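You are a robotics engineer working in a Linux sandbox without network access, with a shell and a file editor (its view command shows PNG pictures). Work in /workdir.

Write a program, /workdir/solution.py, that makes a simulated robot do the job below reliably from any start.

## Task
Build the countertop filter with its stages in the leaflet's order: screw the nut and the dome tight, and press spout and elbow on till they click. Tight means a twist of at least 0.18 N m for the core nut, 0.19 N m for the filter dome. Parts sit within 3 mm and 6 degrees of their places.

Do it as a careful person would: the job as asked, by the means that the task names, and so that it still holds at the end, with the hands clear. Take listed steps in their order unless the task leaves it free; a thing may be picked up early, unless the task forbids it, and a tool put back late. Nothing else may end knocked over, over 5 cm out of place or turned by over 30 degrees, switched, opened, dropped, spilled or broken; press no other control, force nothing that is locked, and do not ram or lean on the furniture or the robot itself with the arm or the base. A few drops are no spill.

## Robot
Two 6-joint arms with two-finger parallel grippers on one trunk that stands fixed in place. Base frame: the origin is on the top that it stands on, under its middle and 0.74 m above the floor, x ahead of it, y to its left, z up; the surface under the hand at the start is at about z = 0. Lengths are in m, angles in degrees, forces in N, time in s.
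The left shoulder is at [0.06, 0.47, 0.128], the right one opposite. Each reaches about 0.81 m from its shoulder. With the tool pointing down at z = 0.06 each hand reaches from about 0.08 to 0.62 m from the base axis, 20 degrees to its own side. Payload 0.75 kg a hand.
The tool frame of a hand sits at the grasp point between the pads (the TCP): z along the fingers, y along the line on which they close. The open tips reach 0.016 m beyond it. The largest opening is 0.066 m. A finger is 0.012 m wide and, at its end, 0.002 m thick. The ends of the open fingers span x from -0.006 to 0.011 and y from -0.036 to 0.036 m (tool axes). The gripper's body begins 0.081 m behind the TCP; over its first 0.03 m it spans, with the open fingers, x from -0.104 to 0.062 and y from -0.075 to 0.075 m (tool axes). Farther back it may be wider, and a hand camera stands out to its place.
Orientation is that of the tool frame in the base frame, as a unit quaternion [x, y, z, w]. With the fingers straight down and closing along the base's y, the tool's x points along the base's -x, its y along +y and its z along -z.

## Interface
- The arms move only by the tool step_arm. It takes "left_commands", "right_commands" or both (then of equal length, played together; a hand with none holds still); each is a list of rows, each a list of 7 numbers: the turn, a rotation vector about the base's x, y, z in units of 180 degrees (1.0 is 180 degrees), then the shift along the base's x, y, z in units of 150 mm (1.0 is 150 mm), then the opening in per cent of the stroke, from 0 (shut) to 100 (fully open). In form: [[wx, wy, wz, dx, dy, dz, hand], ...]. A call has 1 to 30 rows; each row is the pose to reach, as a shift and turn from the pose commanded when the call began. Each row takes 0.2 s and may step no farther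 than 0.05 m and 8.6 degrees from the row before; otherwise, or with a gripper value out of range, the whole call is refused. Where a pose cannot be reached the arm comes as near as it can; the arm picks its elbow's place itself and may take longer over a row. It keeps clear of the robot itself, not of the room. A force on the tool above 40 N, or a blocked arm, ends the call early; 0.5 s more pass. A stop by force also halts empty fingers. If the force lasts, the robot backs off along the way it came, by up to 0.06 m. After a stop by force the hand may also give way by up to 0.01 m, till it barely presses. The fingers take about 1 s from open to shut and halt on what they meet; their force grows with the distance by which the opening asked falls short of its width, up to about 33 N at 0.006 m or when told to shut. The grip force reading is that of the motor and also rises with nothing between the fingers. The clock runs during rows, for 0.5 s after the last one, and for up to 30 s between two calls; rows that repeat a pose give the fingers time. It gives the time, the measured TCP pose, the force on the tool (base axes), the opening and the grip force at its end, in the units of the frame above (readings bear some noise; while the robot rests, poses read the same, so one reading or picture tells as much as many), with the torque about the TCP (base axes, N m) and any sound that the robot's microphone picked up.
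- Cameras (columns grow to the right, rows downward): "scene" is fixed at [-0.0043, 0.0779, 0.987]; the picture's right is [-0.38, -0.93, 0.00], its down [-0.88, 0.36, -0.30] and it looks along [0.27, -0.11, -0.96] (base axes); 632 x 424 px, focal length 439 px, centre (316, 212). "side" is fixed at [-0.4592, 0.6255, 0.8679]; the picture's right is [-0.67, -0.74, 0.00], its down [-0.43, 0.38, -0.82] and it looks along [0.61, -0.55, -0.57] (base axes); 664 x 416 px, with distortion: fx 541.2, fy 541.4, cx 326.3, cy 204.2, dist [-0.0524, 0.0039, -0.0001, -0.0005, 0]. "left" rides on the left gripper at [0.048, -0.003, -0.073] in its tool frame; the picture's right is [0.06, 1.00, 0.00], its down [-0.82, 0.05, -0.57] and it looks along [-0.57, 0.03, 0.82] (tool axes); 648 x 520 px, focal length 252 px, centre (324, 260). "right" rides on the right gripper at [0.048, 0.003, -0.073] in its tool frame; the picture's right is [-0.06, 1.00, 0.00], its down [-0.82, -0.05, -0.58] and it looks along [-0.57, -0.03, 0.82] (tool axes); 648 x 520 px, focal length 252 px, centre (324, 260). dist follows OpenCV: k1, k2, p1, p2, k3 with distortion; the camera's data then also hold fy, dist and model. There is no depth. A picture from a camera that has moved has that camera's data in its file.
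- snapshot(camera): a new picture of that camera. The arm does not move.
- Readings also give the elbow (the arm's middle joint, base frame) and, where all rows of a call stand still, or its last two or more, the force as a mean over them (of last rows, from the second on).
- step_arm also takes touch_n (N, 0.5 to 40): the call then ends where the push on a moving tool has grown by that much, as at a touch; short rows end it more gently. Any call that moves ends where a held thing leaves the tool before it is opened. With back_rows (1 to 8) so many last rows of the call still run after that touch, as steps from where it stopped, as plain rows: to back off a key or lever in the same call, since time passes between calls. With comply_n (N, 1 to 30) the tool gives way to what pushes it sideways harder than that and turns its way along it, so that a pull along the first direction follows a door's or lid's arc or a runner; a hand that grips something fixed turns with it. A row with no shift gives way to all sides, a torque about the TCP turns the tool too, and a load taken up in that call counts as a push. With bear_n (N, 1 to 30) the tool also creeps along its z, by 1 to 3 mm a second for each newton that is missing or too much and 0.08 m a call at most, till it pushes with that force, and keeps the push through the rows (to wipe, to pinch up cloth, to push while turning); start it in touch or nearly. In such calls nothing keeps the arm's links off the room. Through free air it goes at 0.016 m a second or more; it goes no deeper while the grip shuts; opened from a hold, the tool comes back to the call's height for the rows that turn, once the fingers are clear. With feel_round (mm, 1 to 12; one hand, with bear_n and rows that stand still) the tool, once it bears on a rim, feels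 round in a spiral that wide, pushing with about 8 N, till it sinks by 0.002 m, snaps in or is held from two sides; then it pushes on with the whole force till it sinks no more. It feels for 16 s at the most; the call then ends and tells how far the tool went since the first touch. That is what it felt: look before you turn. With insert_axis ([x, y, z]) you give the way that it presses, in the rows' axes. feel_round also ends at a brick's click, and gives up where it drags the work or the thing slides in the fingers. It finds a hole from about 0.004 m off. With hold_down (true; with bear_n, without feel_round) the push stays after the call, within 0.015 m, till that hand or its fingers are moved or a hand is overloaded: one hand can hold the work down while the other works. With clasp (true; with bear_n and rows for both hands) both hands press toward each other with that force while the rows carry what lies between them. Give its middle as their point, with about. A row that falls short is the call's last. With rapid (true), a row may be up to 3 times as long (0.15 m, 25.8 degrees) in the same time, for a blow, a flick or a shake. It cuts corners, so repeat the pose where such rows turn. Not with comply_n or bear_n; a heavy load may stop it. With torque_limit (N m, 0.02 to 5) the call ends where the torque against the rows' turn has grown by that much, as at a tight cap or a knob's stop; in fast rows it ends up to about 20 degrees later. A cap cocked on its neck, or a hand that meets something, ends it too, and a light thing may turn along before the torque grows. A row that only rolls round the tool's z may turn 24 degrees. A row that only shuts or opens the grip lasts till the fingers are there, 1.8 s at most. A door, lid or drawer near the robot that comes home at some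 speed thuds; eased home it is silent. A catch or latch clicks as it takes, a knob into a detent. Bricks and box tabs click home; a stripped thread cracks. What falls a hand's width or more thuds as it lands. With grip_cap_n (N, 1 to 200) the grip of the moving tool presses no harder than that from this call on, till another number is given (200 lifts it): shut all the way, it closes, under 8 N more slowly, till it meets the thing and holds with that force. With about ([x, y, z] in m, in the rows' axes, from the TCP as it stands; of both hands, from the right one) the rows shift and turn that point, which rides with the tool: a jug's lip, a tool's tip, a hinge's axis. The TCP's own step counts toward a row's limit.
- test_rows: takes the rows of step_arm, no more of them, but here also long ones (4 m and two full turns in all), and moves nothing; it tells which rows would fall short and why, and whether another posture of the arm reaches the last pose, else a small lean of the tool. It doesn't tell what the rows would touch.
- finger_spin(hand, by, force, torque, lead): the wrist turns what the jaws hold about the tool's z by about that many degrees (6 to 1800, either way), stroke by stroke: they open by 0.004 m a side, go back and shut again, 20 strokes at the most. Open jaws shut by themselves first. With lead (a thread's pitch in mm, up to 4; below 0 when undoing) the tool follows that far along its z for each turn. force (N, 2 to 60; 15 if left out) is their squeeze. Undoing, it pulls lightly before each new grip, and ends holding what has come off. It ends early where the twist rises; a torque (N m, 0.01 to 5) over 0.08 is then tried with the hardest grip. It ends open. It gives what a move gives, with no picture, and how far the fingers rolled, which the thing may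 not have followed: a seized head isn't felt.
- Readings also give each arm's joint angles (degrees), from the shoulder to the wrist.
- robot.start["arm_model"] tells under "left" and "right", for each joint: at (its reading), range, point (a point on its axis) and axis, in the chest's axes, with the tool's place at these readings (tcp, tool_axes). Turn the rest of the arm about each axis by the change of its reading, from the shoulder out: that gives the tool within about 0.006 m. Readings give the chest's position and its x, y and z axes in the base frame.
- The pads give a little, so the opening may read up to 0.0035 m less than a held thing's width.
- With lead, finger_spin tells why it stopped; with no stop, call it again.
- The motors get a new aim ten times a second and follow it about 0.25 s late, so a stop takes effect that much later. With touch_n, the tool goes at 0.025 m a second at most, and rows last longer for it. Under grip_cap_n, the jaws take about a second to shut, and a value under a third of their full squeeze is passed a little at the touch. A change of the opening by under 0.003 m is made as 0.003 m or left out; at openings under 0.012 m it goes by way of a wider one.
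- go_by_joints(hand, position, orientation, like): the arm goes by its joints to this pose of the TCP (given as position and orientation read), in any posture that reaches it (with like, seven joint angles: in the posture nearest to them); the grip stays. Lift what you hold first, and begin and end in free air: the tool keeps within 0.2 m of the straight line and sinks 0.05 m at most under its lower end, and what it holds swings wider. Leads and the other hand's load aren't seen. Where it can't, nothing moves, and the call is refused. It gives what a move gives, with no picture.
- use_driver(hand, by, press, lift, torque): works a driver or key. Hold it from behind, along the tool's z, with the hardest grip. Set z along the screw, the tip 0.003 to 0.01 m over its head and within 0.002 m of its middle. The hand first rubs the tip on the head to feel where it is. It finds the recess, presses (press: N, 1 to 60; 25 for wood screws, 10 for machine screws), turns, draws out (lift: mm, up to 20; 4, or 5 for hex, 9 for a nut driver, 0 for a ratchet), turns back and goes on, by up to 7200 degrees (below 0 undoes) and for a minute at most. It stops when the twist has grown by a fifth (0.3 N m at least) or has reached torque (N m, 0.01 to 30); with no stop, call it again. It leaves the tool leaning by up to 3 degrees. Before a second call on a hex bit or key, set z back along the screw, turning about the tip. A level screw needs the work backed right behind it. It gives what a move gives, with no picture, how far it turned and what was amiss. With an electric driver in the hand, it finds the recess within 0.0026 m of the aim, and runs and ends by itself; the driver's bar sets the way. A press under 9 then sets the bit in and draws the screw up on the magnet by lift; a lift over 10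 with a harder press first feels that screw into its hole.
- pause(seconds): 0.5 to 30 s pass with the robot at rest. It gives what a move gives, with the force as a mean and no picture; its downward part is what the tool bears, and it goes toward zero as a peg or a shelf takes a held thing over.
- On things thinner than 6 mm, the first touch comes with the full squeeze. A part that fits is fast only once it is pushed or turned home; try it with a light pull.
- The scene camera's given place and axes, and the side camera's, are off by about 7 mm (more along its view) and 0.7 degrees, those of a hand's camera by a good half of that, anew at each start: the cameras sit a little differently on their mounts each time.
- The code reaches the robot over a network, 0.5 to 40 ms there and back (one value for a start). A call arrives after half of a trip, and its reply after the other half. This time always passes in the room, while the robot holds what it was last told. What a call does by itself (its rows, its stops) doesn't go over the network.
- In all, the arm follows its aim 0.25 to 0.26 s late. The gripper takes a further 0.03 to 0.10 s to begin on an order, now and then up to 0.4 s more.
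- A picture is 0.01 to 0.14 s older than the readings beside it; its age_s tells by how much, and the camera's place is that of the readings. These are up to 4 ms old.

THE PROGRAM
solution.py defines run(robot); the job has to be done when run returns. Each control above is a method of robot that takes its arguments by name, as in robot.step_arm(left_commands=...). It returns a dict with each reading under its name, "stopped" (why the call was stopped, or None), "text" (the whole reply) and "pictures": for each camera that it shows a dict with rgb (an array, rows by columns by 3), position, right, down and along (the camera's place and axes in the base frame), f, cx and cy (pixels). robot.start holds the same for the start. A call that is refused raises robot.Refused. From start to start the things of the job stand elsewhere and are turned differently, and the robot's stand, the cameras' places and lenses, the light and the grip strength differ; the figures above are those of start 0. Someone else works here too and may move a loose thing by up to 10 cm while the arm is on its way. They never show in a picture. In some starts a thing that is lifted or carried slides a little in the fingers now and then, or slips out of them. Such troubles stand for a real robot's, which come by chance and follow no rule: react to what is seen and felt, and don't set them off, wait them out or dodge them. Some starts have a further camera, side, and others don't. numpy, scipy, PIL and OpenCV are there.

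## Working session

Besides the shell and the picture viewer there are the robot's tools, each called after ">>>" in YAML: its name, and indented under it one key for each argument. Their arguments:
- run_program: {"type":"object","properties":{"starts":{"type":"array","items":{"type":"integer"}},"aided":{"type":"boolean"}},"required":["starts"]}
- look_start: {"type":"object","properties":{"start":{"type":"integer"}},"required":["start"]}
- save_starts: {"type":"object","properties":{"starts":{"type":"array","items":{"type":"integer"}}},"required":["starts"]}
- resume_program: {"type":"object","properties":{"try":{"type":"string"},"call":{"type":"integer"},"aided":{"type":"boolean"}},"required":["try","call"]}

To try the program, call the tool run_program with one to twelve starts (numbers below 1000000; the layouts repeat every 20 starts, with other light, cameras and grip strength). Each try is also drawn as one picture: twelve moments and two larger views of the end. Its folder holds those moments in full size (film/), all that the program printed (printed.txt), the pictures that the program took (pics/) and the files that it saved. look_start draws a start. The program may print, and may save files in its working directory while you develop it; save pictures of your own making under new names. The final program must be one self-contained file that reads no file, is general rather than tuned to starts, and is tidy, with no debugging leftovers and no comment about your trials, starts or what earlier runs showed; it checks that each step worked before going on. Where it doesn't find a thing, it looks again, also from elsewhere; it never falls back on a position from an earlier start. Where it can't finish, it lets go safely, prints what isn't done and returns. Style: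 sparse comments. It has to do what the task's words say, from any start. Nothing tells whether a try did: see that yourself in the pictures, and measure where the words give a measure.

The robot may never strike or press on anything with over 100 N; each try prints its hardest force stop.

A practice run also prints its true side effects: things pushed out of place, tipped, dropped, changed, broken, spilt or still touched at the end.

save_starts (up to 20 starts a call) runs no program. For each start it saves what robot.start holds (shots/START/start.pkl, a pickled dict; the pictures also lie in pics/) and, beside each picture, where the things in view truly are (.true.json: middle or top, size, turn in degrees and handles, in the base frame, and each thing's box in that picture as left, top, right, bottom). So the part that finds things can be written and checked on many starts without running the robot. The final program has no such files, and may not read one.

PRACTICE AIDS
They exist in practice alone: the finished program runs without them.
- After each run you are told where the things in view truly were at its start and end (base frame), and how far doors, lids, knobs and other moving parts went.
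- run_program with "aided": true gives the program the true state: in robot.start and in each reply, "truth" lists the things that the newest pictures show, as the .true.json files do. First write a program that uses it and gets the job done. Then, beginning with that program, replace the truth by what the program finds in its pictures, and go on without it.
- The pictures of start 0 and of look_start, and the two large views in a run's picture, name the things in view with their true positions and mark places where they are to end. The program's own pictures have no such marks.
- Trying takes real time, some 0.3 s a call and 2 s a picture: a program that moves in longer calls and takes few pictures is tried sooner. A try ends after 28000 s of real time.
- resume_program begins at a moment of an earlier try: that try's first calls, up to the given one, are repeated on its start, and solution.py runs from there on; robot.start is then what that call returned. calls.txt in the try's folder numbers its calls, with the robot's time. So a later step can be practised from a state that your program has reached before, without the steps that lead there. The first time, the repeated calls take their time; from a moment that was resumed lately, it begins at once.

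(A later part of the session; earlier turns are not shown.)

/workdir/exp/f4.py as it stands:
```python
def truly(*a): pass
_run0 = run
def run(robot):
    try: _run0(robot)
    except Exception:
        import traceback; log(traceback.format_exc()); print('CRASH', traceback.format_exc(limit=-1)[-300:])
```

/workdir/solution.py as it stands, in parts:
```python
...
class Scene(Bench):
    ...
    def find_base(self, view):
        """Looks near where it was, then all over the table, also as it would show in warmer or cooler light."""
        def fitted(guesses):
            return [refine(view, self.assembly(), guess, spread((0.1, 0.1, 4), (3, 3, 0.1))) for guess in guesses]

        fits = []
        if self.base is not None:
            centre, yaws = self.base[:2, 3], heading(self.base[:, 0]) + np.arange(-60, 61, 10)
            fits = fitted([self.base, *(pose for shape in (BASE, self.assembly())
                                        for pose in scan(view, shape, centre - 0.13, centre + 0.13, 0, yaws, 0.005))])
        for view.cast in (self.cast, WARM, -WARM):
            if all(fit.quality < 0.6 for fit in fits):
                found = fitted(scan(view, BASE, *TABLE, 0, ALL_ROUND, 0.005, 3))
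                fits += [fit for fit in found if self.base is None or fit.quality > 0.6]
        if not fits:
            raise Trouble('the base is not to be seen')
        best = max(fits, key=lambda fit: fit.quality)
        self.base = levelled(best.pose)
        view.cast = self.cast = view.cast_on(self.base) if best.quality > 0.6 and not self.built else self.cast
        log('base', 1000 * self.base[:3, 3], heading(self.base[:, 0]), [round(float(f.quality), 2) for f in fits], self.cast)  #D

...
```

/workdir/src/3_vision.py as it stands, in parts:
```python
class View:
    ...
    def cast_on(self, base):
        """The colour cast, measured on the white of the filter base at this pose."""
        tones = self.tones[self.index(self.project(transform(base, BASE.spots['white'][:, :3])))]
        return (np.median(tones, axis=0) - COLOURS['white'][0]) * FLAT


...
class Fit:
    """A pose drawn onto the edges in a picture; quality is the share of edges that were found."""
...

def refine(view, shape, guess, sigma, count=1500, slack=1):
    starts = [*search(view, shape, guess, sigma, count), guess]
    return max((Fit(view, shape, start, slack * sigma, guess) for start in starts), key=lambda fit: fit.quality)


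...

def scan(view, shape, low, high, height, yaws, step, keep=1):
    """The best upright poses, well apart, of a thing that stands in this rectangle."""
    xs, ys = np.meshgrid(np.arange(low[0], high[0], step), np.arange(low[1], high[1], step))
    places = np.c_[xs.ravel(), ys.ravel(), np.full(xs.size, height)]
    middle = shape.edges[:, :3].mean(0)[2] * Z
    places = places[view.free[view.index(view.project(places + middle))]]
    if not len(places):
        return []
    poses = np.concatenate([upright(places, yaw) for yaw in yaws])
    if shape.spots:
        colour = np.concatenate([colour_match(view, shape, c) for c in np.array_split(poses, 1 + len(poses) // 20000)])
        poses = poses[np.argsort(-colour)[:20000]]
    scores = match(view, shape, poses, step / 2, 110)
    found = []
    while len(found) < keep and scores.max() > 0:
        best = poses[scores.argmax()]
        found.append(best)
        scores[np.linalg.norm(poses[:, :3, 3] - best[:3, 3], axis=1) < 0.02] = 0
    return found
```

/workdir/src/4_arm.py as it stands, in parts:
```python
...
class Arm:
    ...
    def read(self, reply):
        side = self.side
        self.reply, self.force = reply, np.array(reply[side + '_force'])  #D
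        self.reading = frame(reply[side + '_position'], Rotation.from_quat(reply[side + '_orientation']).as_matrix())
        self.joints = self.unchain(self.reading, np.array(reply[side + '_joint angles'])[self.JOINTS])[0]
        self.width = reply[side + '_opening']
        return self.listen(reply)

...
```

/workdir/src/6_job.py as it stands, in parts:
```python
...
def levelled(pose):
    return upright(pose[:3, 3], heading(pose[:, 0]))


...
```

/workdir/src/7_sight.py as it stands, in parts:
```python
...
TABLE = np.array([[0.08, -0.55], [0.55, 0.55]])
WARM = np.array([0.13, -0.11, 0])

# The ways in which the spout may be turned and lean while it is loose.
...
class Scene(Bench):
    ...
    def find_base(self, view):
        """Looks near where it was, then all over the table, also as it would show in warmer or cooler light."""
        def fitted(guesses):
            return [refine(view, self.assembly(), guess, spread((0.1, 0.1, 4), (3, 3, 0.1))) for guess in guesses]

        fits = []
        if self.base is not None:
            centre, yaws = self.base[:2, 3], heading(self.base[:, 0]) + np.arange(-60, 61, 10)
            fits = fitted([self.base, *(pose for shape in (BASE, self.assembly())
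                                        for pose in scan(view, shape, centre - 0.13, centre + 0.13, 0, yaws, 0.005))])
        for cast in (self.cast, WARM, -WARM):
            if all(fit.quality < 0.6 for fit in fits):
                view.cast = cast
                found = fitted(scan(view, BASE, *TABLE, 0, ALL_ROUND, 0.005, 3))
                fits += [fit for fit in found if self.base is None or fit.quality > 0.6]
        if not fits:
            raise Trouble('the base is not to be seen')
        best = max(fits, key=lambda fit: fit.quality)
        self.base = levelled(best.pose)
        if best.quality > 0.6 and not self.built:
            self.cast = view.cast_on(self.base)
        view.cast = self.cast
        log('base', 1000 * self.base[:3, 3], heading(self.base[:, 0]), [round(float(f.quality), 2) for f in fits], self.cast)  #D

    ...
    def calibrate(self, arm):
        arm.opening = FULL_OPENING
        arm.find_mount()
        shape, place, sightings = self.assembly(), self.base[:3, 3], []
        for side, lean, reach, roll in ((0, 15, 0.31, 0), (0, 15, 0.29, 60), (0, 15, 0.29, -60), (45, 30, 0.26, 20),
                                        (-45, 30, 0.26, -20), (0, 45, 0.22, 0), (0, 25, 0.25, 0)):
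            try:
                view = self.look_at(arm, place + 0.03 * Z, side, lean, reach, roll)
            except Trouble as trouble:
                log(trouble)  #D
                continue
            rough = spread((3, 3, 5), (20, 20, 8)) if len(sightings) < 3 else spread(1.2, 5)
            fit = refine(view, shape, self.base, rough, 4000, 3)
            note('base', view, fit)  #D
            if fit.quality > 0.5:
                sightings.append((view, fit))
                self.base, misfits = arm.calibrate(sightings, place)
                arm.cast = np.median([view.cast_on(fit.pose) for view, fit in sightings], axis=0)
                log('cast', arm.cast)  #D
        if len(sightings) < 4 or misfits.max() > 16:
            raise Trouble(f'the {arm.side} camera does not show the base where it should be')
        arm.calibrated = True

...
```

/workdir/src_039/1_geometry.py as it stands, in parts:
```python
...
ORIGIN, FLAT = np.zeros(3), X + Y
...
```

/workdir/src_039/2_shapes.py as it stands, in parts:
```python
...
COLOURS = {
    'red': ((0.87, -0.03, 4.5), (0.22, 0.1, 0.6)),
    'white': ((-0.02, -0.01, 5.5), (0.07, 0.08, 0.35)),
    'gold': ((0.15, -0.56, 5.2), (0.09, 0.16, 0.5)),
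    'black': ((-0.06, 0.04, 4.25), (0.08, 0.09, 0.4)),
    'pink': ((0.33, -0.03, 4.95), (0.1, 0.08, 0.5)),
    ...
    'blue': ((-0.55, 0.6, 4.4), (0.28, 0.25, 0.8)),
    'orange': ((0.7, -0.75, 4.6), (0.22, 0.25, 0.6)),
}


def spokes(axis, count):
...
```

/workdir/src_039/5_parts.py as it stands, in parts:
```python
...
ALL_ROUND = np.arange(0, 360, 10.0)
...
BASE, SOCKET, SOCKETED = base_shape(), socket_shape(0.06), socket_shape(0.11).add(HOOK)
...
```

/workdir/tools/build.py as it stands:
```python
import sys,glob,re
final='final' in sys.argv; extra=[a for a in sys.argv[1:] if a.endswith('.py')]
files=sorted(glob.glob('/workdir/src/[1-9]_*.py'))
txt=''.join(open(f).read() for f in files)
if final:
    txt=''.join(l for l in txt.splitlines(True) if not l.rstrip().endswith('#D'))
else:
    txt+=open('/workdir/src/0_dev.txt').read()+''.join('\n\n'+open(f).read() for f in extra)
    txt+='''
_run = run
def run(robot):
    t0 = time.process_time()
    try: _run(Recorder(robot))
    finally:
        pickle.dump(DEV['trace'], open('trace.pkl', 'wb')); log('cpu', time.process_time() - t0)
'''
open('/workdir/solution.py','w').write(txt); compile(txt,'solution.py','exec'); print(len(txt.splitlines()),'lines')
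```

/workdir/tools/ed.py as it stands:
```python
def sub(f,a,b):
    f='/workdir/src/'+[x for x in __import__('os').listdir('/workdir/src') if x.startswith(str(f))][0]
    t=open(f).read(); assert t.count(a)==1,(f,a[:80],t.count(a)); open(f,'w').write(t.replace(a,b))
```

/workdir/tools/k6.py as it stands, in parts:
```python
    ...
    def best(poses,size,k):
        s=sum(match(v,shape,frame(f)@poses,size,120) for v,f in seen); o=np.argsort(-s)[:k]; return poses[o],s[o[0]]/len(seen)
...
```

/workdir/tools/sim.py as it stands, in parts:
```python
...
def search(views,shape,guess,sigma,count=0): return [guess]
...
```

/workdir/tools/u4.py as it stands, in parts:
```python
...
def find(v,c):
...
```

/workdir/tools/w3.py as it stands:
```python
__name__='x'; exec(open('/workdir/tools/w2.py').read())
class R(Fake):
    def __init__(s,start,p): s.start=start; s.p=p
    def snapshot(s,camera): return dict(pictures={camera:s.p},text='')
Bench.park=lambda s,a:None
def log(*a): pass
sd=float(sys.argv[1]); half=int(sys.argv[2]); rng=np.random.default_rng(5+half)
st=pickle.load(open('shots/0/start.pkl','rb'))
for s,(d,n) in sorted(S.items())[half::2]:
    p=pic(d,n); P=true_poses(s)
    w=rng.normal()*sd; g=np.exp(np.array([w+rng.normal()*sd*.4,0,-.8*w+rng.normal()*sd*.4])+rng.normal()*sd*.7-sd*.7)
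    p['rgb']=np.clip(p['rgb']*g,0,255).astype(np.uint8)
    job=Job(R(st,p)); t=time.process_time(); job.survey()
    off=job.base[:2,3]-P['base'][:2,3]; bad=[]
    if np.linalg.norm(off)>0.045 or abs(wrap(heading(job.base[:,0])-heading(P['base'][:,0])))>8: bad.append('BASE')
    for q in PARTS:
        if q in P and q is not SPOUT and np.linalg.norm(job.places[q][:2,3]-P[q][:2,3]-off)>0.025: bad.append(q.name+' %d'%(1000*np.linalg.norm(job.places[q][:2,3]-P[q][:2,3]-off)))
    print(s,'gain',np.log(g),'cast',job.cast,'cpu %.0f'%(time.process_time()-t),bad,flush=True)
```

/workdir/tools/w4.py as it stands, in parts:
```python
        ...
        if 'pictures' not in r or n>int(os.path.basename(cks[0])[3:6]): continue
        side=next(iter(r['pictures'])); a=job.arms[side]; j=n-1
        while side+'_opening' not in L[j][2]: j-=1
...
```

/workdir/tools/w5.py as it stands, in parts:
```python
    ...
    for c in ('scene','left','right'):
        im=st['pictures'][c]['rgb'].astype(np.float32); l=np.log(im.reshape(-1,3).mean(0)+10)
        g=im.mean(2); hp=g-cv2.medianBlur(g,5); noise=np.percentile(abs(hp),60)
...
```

View /workdir/v/a.png

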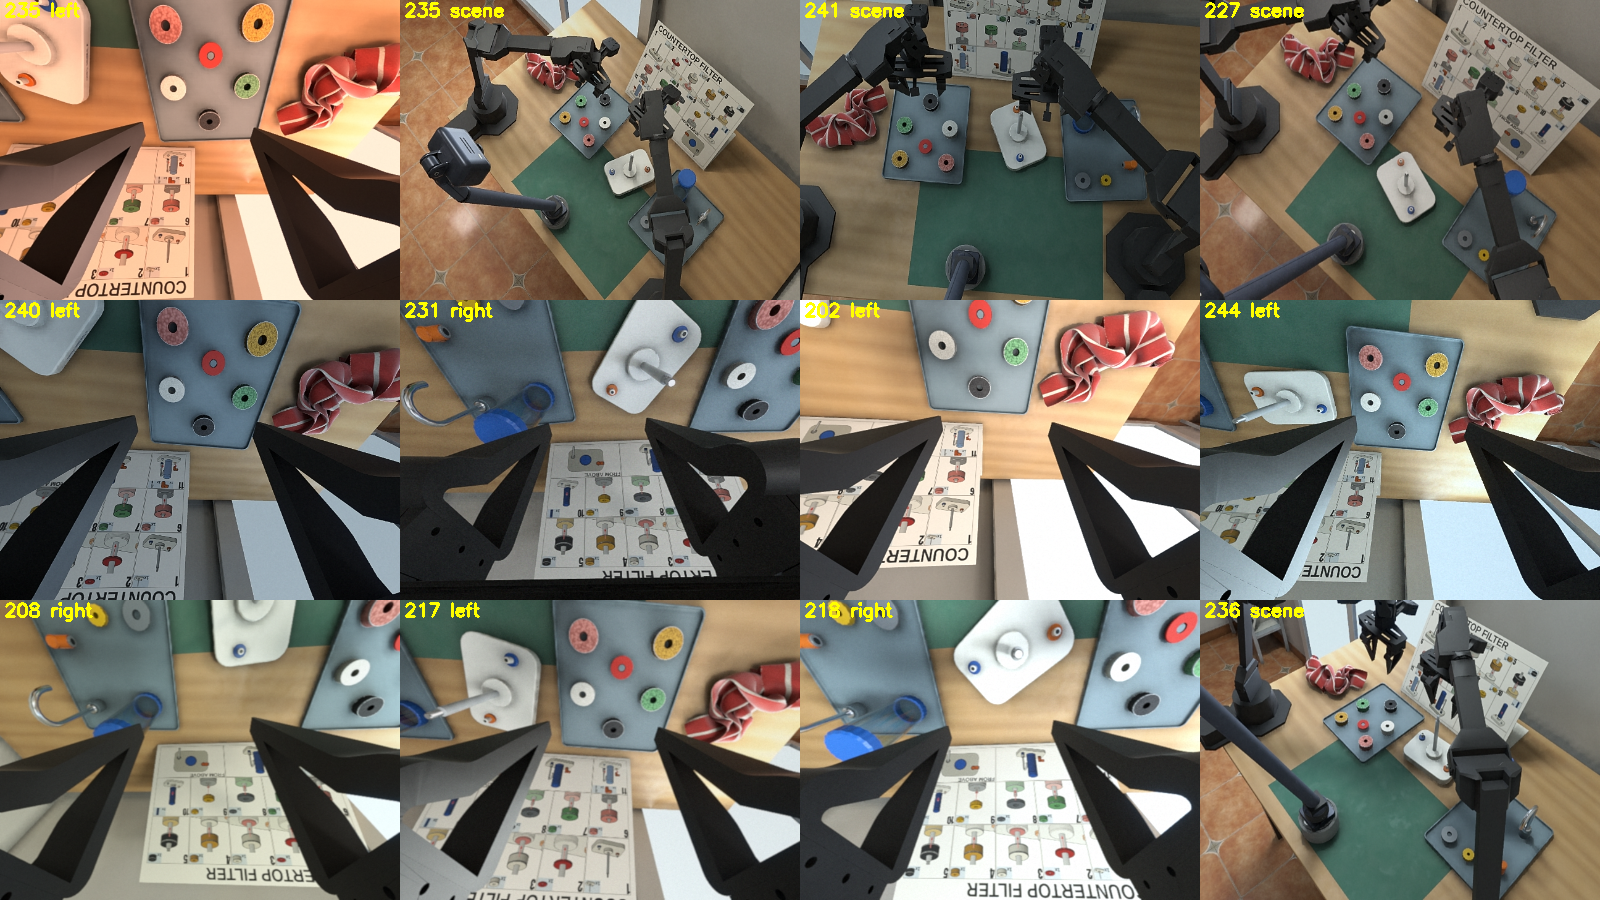

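```bash
cd /workdir; sed -i "s/a=job.arms\[side\]; j=n-1/a=job.arms[side]; a.cast=ORIGIN; j=n-1/" tools/w4.py; OMP_NUM_THREADS=1 timeout 500 python3 tools/w4.py 2>&1 | sed 's/array//g; s/np.float32//g; s/np.float64//g'; grep -h " spot .* q " runs/03[78]_*/log.txt | awk '{for(i=1;i<=NF;i++) if($i=="c") print $4, $(i+1), $(i-3)}' | awk '$3>0.6' | sort -k1,1 -k2,2n | awk '{a[$1]=a[$1]" "$2} END{for(k in a){n=split(a[k],x," "); print k,n,x[1],x[int(n/10)+1],x[int(n/2)+1]}}'
```

```text
40 ('left', ([-0.03,  0.03, -0.04]), (0.08), 7) ('right', ([ 0.01,  0.  , -0.01]), (0.05), 7)
41 ('left', ([-0.02,  0.01, -0.09]), (0.06), 5) ('right', ([-0.02,  0.01, -0.22]), (0.07), 7)
42 ('left', ([-0.  , -0.01, -0.19]), (0.09), 7) ('right', ([ 0.02, -0.03, -0.18]), (0.11), 7)
43 ('left', ([-0.03, -0.02, -0.19]), (0.07), 7) ('right', ([-0.02,  0.01, -0.14]), (0.07), 7)
44 ('left', ([-0.05,  0.01, -0.13]), (0.09), 7) ('right', ([-0.02, -0.  ,  0.03]), (0.03), 7)
45 ('left', ([-0.02,  0.01, -0.09]), (0.09), 7) ('right', ([-0.03,  0.02, -0.03]), (0.06), 7)
46 ('left', ([-0.03,  0.05, -0.17]), (0.04), 7) ('right', ([-0.05,  0.05, -0.05]), (0.08), 7)
47 ('left', ([-0.05,  0.06, -0.03]), (0.1), 7) ('right', ([ 0.02, -0.  ,  0.  ]), (0.03), 7)
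48 ('left', ([0.02, 0.  , 0.06]), (0.03), 7) ('right', ([-0.  , -0.04,  0.01]), (0.06), 7)
49 ('left', ([-0.03,  0.01,  0.01]), (0.05), 7) ('right', ([-0.03,  0.  , -0.05]), (0.06), 7)
50 ('left', ([-0.05,  0.01, -0.14]), (0.05), 7) ('right', ([-0.01, -0.01, -0.09]), (0.05), 7)
51 ('left', ([ 0.01, -0.  , -0.04]), (0.02), 7) ('right', ([ 0.02, -0.01, -0.04]), (0.13), 7)
56 ('left', ([-0.03,  0.02, -0.21]), (0.06), 7) ('right', ([-0.02,  0.04, -0.13]), (0.08), 7)
60 ('left', ([-0.01,  0.  , -0.04]), (0.09), 7) ('right', ([ 0.02, -0.  , -0.1 ]), (0.04), 7)
63 ('left', ([-0.02,  0.01, -0.04]), (0.09), 7) ('right', ([ 0.01,  0.01, -0.07]), (0.08), 7)
70 ('left', ([-0.03, -0.04, -0.14]), (0.07), 7) ('right', ([-0.01, -0.06, -0.1 ]), (0.09), 7)
sediment 33 0.60 0.64 0.74
core 48 0.59 0.68 0.81
inlet 49 0.20 0.22 0.63
stone 99 0.40 0.53 0.69
mineral 77 0.38 0.50 0.72
spout 62 0.12 0.14 0.63
pressure 16 0.66 0.66 0.84
alloy 34 0.55 0.61 0.71
carbon 62 0.41 0.45 0.68
filter 34 0.42 0.46 0.67
```

```bash
cd /workdir; cat > /tmp/e.py <<'EOF'
exec(open('/workdir/tools/ed.py').read())
sub(2, "((-0.02, -0.01, 5.5), (0.07, 0.08, 0.35))", "((-0.02, -0.01, 5.45), (0.07, 0.08, 0.35))")
sub(3, "        return (np.median(tones, axis=0) - COLOURS['white'][0]) * FLAT\n", "        return np.median(tones, axis=0) - COLOURS['white'][0]\n")
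sub(3, '''def scan(view, shape,''', '''def in_any_light(view, find):
    """The fits that find() gives; while all are poor, also those for a warmer, cooler or darker picture."""
    known, fits = view.cast, []
    for cast in ORIGIN, WARM, -WARM, DARK, 2 * WARM, -2 * WARM:
        view.cast = known + cast
        fits += find()
        if any(fit.quality > 0.6 for fit in fits):
            break
    view.cast = known
    return fits


def scan(view, shape,''')
sub(2, '''    'orange': ((0.7, -0.75, 4.6), (0.22, 0.25, 0.6)),
}
''', '''    'orange': ((0.7, -0.75, 4.6), (0.22, 0.25, 0.6)),
}
WARM, DARK = np.array([0.13, -0.1, 0]), np.array([0, 0, -0.5])
''')
sub(7, "WARM = np.array([0.13, -0.11, 0])\n", "")
sub(7, '''"""Looks near where it was, then all over the table, also as it would show in warmer or cooler light."""''', '''"""Looks near where it was, and then all over the table."""''')
sub(7, '''        for cast in (self.cast, WARM, -WARM):
            if all(fit.quality < 0.6 for fit in fits):
                view.cast = cast
                found = fitted(scan(view, BASE, *TABLE, 0, ALL_ROUND, 0.005, 3))
                fits += [fit for fit in found if self.base is None or fit.quality > 0.6]
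''', '''        if all(fit.quality < 0.6 for fit in fits):
            found = in_any_light(view, lambda: fitted(scan(view, BASE, *TABLE, 0, ALL_ROUND, 0.005, 3)))
            fits += [fit for fit in found if self.base is None or fit.quality > 0.6]
''')
sub(7, '''            self.cast = view.cast_on(self.base)
        view.cast = self.cast
''', '''            view.cast = self.cast = view.cast_on(self.base)
''')
sub(7, '''            fit = refine(view, shape, self.base, rough, 4000, 3)
''', '''            fit = best(in_any_light(view, lambda: [refine(view, shape, self.base, rough, 4000, 3)]))
''')
sub(7, '''        best = max(fits, key=lambda fit: fit.quality)
        self.base = levelled(best.pose)
        if best.quality > 0.6 and not self.built:
''', '''        self.base = levelled(best(fits).pose)
        if best(fits).quality > 0.6 and not self.built:
''')
sub(3, '''def refine(view, shape, guess, sigma, count=1500, slack=1):
    starts = [*search(view, shape, guess, sigma, count), guess]
    return max((Fit(view, shape, start, slack * sigma, guess) for start in starts), key=lambda fit: fit.quality)
''', '''def best(fits):
    return max(fits, key=lambda fit: fit.quality)


def refine(view, shape, guess, sigma, count=1500, slack=1):
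    starts = [*search(view, shape, guess, sigma, count), guess]
    return best(Fit(view, shape, start, slack * sigma, guess) for start in starts)
''')
EOF
python3 /tmp/e.py; grep -n "best" src/[1-9]*
```

```text
src/3_vision.py:141:    best = np.arange(len(pixels)), merit.argmax(1)
src/3_vision.py:142:    bend = np.minimum(before[best] - 2 * here[best] + after[best], -1e-9)
src/3_vision.py:143:    offsets = steps[best[1]] + np.clip(0.25 * (before[best] - after[best]) / bend, -0.5, 0.5)
src/3_vision.py:144:    return offsets, here[best] * (merit[best] > 0)
src/3_vision.py:189:def best(fits):
src/3_vision.py:195:    return best(Fit(view, shape, start, slack * sigma, guess) for start in starts)
src/3_vision.py:222:    """The best upright poses, well apart, of a thing that stands in this rectangle."""
src/3_vision.py:236:        best = poses[scores.argmax()]
src/3_vision.py:237:        found.append(best)
src/3_vision.py:238:        scores[np.linalg.norm(poses[:, :3, 3] - best[:3, 3], axis=1) < 0.02] = 0
src/5_parts.py:25:        """Adds grasps for when the best ones are out of reach."""
src/7_sight.py:18:    """The pose that fits all views best, and its lead over others in which the hook points elsewhere."""
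src/7_sight.py:59:        self.base = levelled(best(fits).pose)
src/7_sight.py:60:        if best(fits).quality > 0.6 and not self.built:
src/7_sight.py:95:            fit = best(in_any_light(view, lambda: [refine(view, shape, self.base, rough, 4000, 3)]))
src/8_work.py:184:        """Brings the best placed arm in front of a part that is on the base. Returns it and its hold."""
src/8_work.py:188:        chosen, best = np.unravel_index(np.argmin(costs + np.arange(len(arms))[:, None]), np.shape(costs))
src/8_work.py:190:        if costs[chosen][best] > 20:
src/8_work.py:194:        self.travel(arm, self.where(part) @ holds[best] @ frame(-BACK_OFF * Z))
src/8_work.py:196:        return arm, holds[best]
```

```bash
cd /workdir; sed -i 's/def best(fits)/def best_of(fits)/; s/return best(Fit/return best_of(Fit/' src/3_vision.py; sed -i 's/best(fits)/best_of(fits)/; s/fit = best(in_any/fit = best_of(in_any/' src/7_sight.py
sed -i 's/+rng.normal()\*sd\*.7-sd\*.7)/-abs(rng.normal())*sd*2.5)/' tools/w3.py
export OMP_NUM_THREADS=1; (timeout 560 python3 tools/w3.py 0.12 0 > v/w3a.txt 2>&1 &) ; timeout 560 python3 tools/w3.py 0.12 1 > v/w3b.txt 2>&1; sleep 15; cat v/w3a.txt v/w3b.txt | grep -c "\[\]";  cat v/w3a.txt v/w3b.txt | grep -v "\[\]"; sort -k12 v/w3a.txt | head -30
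```

```text
56
14 gain [ 0.01 -0.08 -0.2 ] cast [ 0.07 -0.13 -0.13] cpu 9 []
4 gain [-0.2  -0.37 -0.43] cast [ 0.13 -0.04 -0.29] cpu 10 []
56 gain [-0.42 -0.4  -0.4 ] cast [-0.08  0.04 -0.52] cpu 10 []
60 gain [-0.17 -0.14 -0.13] cast [ 0.    0.   -0.08] cpu 10 []
58 gain [-0.18 -0.06 -0.1 ] cast [-0.14 -0.01  0.01] cpu 11 []
64 gain [-0.23 -0.11 -0.04] cast [-0.12  0.12 -0.1 ] cpu 11 []
67 gain [-0.37 -0.47 -0.46] cast [ 0.13 -0.01 -0.42] cpu 11 []
8 gain [-0.21 -0.15 -0.17] cast [-0.07 -0.01 -0.1 ] cpu 11 []
0 gain [-0.29 -0.13 -0.06] cast [-0.13  0.04 -0.1 ] cpu 12 []
2 gain [-0.09 -0.24 -0.37] cast [ 0.11 -0.14 -0.15] cpu 12 []
32 gain [-0.39 -0.35 -0.29] cast [-0.04  0.07 -0.3 ] cpu 12 []
52 gain [-0.49 -0.32 -0.2 ] cast [-0.14  0.04 -0.23] cpu 12 []
37 gain [-0.22 -0.25 -0.34] cast [ 0.04 -0.07 -0.12] cpu 9 []
46 gain [-0.02 -0.07 -0.14] cast [ 0.01 -0.01 -0.04] cpu 9 []
12 gain [-0.24 -0.18 -0.11] cast [-0.03  0.08 -0.05] cpu 10 []
17 gain [-0.13 -0.01  0.03] cast [-0.15  0.01 -0.03] cpu 11 []
21 gain [-0.14 -0.12 -0.17] cast [-0.08  0.01 -0.21] cpu 11 []
23 gain [-0.53 -0.33 -0.22] cast [-0.2   0.11 -0.31] cpu 12 []
29 gain [-0.73 -0.6  -0.49] cast [-0.1   0.11 -0.44] cpu 11 []
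48 gain [-0.42 -0.39 -0.36] cast [-0.05  0.02 -0.43] cpu 11 []
50 gain [-0.31 -0.11  0.05] cast [-0.21  0.15 -0.14] cpu 19 []
54 gain [-0.22 -0.1  -0.03] cast [-0.09  0.01 -0.28] cpu 10 []
6 gain [-0.56 -0.52 -0.42] cast [-0.04  0.13 -0.55] cpu 10 []
26 gain [ 0.09 -0.08 -0.29] cast [ 0.11 -0.15 -0.04] cpu 15 []
40 gain [ 0.01 -0.19 -0.21] cast [ 0.2  -0.02 -0.08] cpu 15 []
42 gain [ 0.12 -0.02 -0.13] cast [ 0.07 -0.12  0.07] cpu 15 []
44 gain [ 0.14 -0.01 -0.13] cast [ 0.12 -0.13 -0.07] cpu 16 []
76 gain [-0.05 -0.27 -0.48] cast [ 0.2  -0.19 -0.2 ] cpu 16 []
```

```bash
cd /workdir; python3 tools/build.py exp/f4.py; OMP_NUM_THREADS=1 timeout 500 python3 tools/sim.py 13 2>&1 | tail -5; cp -r src src_040
```

```text
1931 lines
13 calls 384 t 673 cpu 29 tight ['D333:17', 'D339:30'] plans 7.49 3.43 []
```

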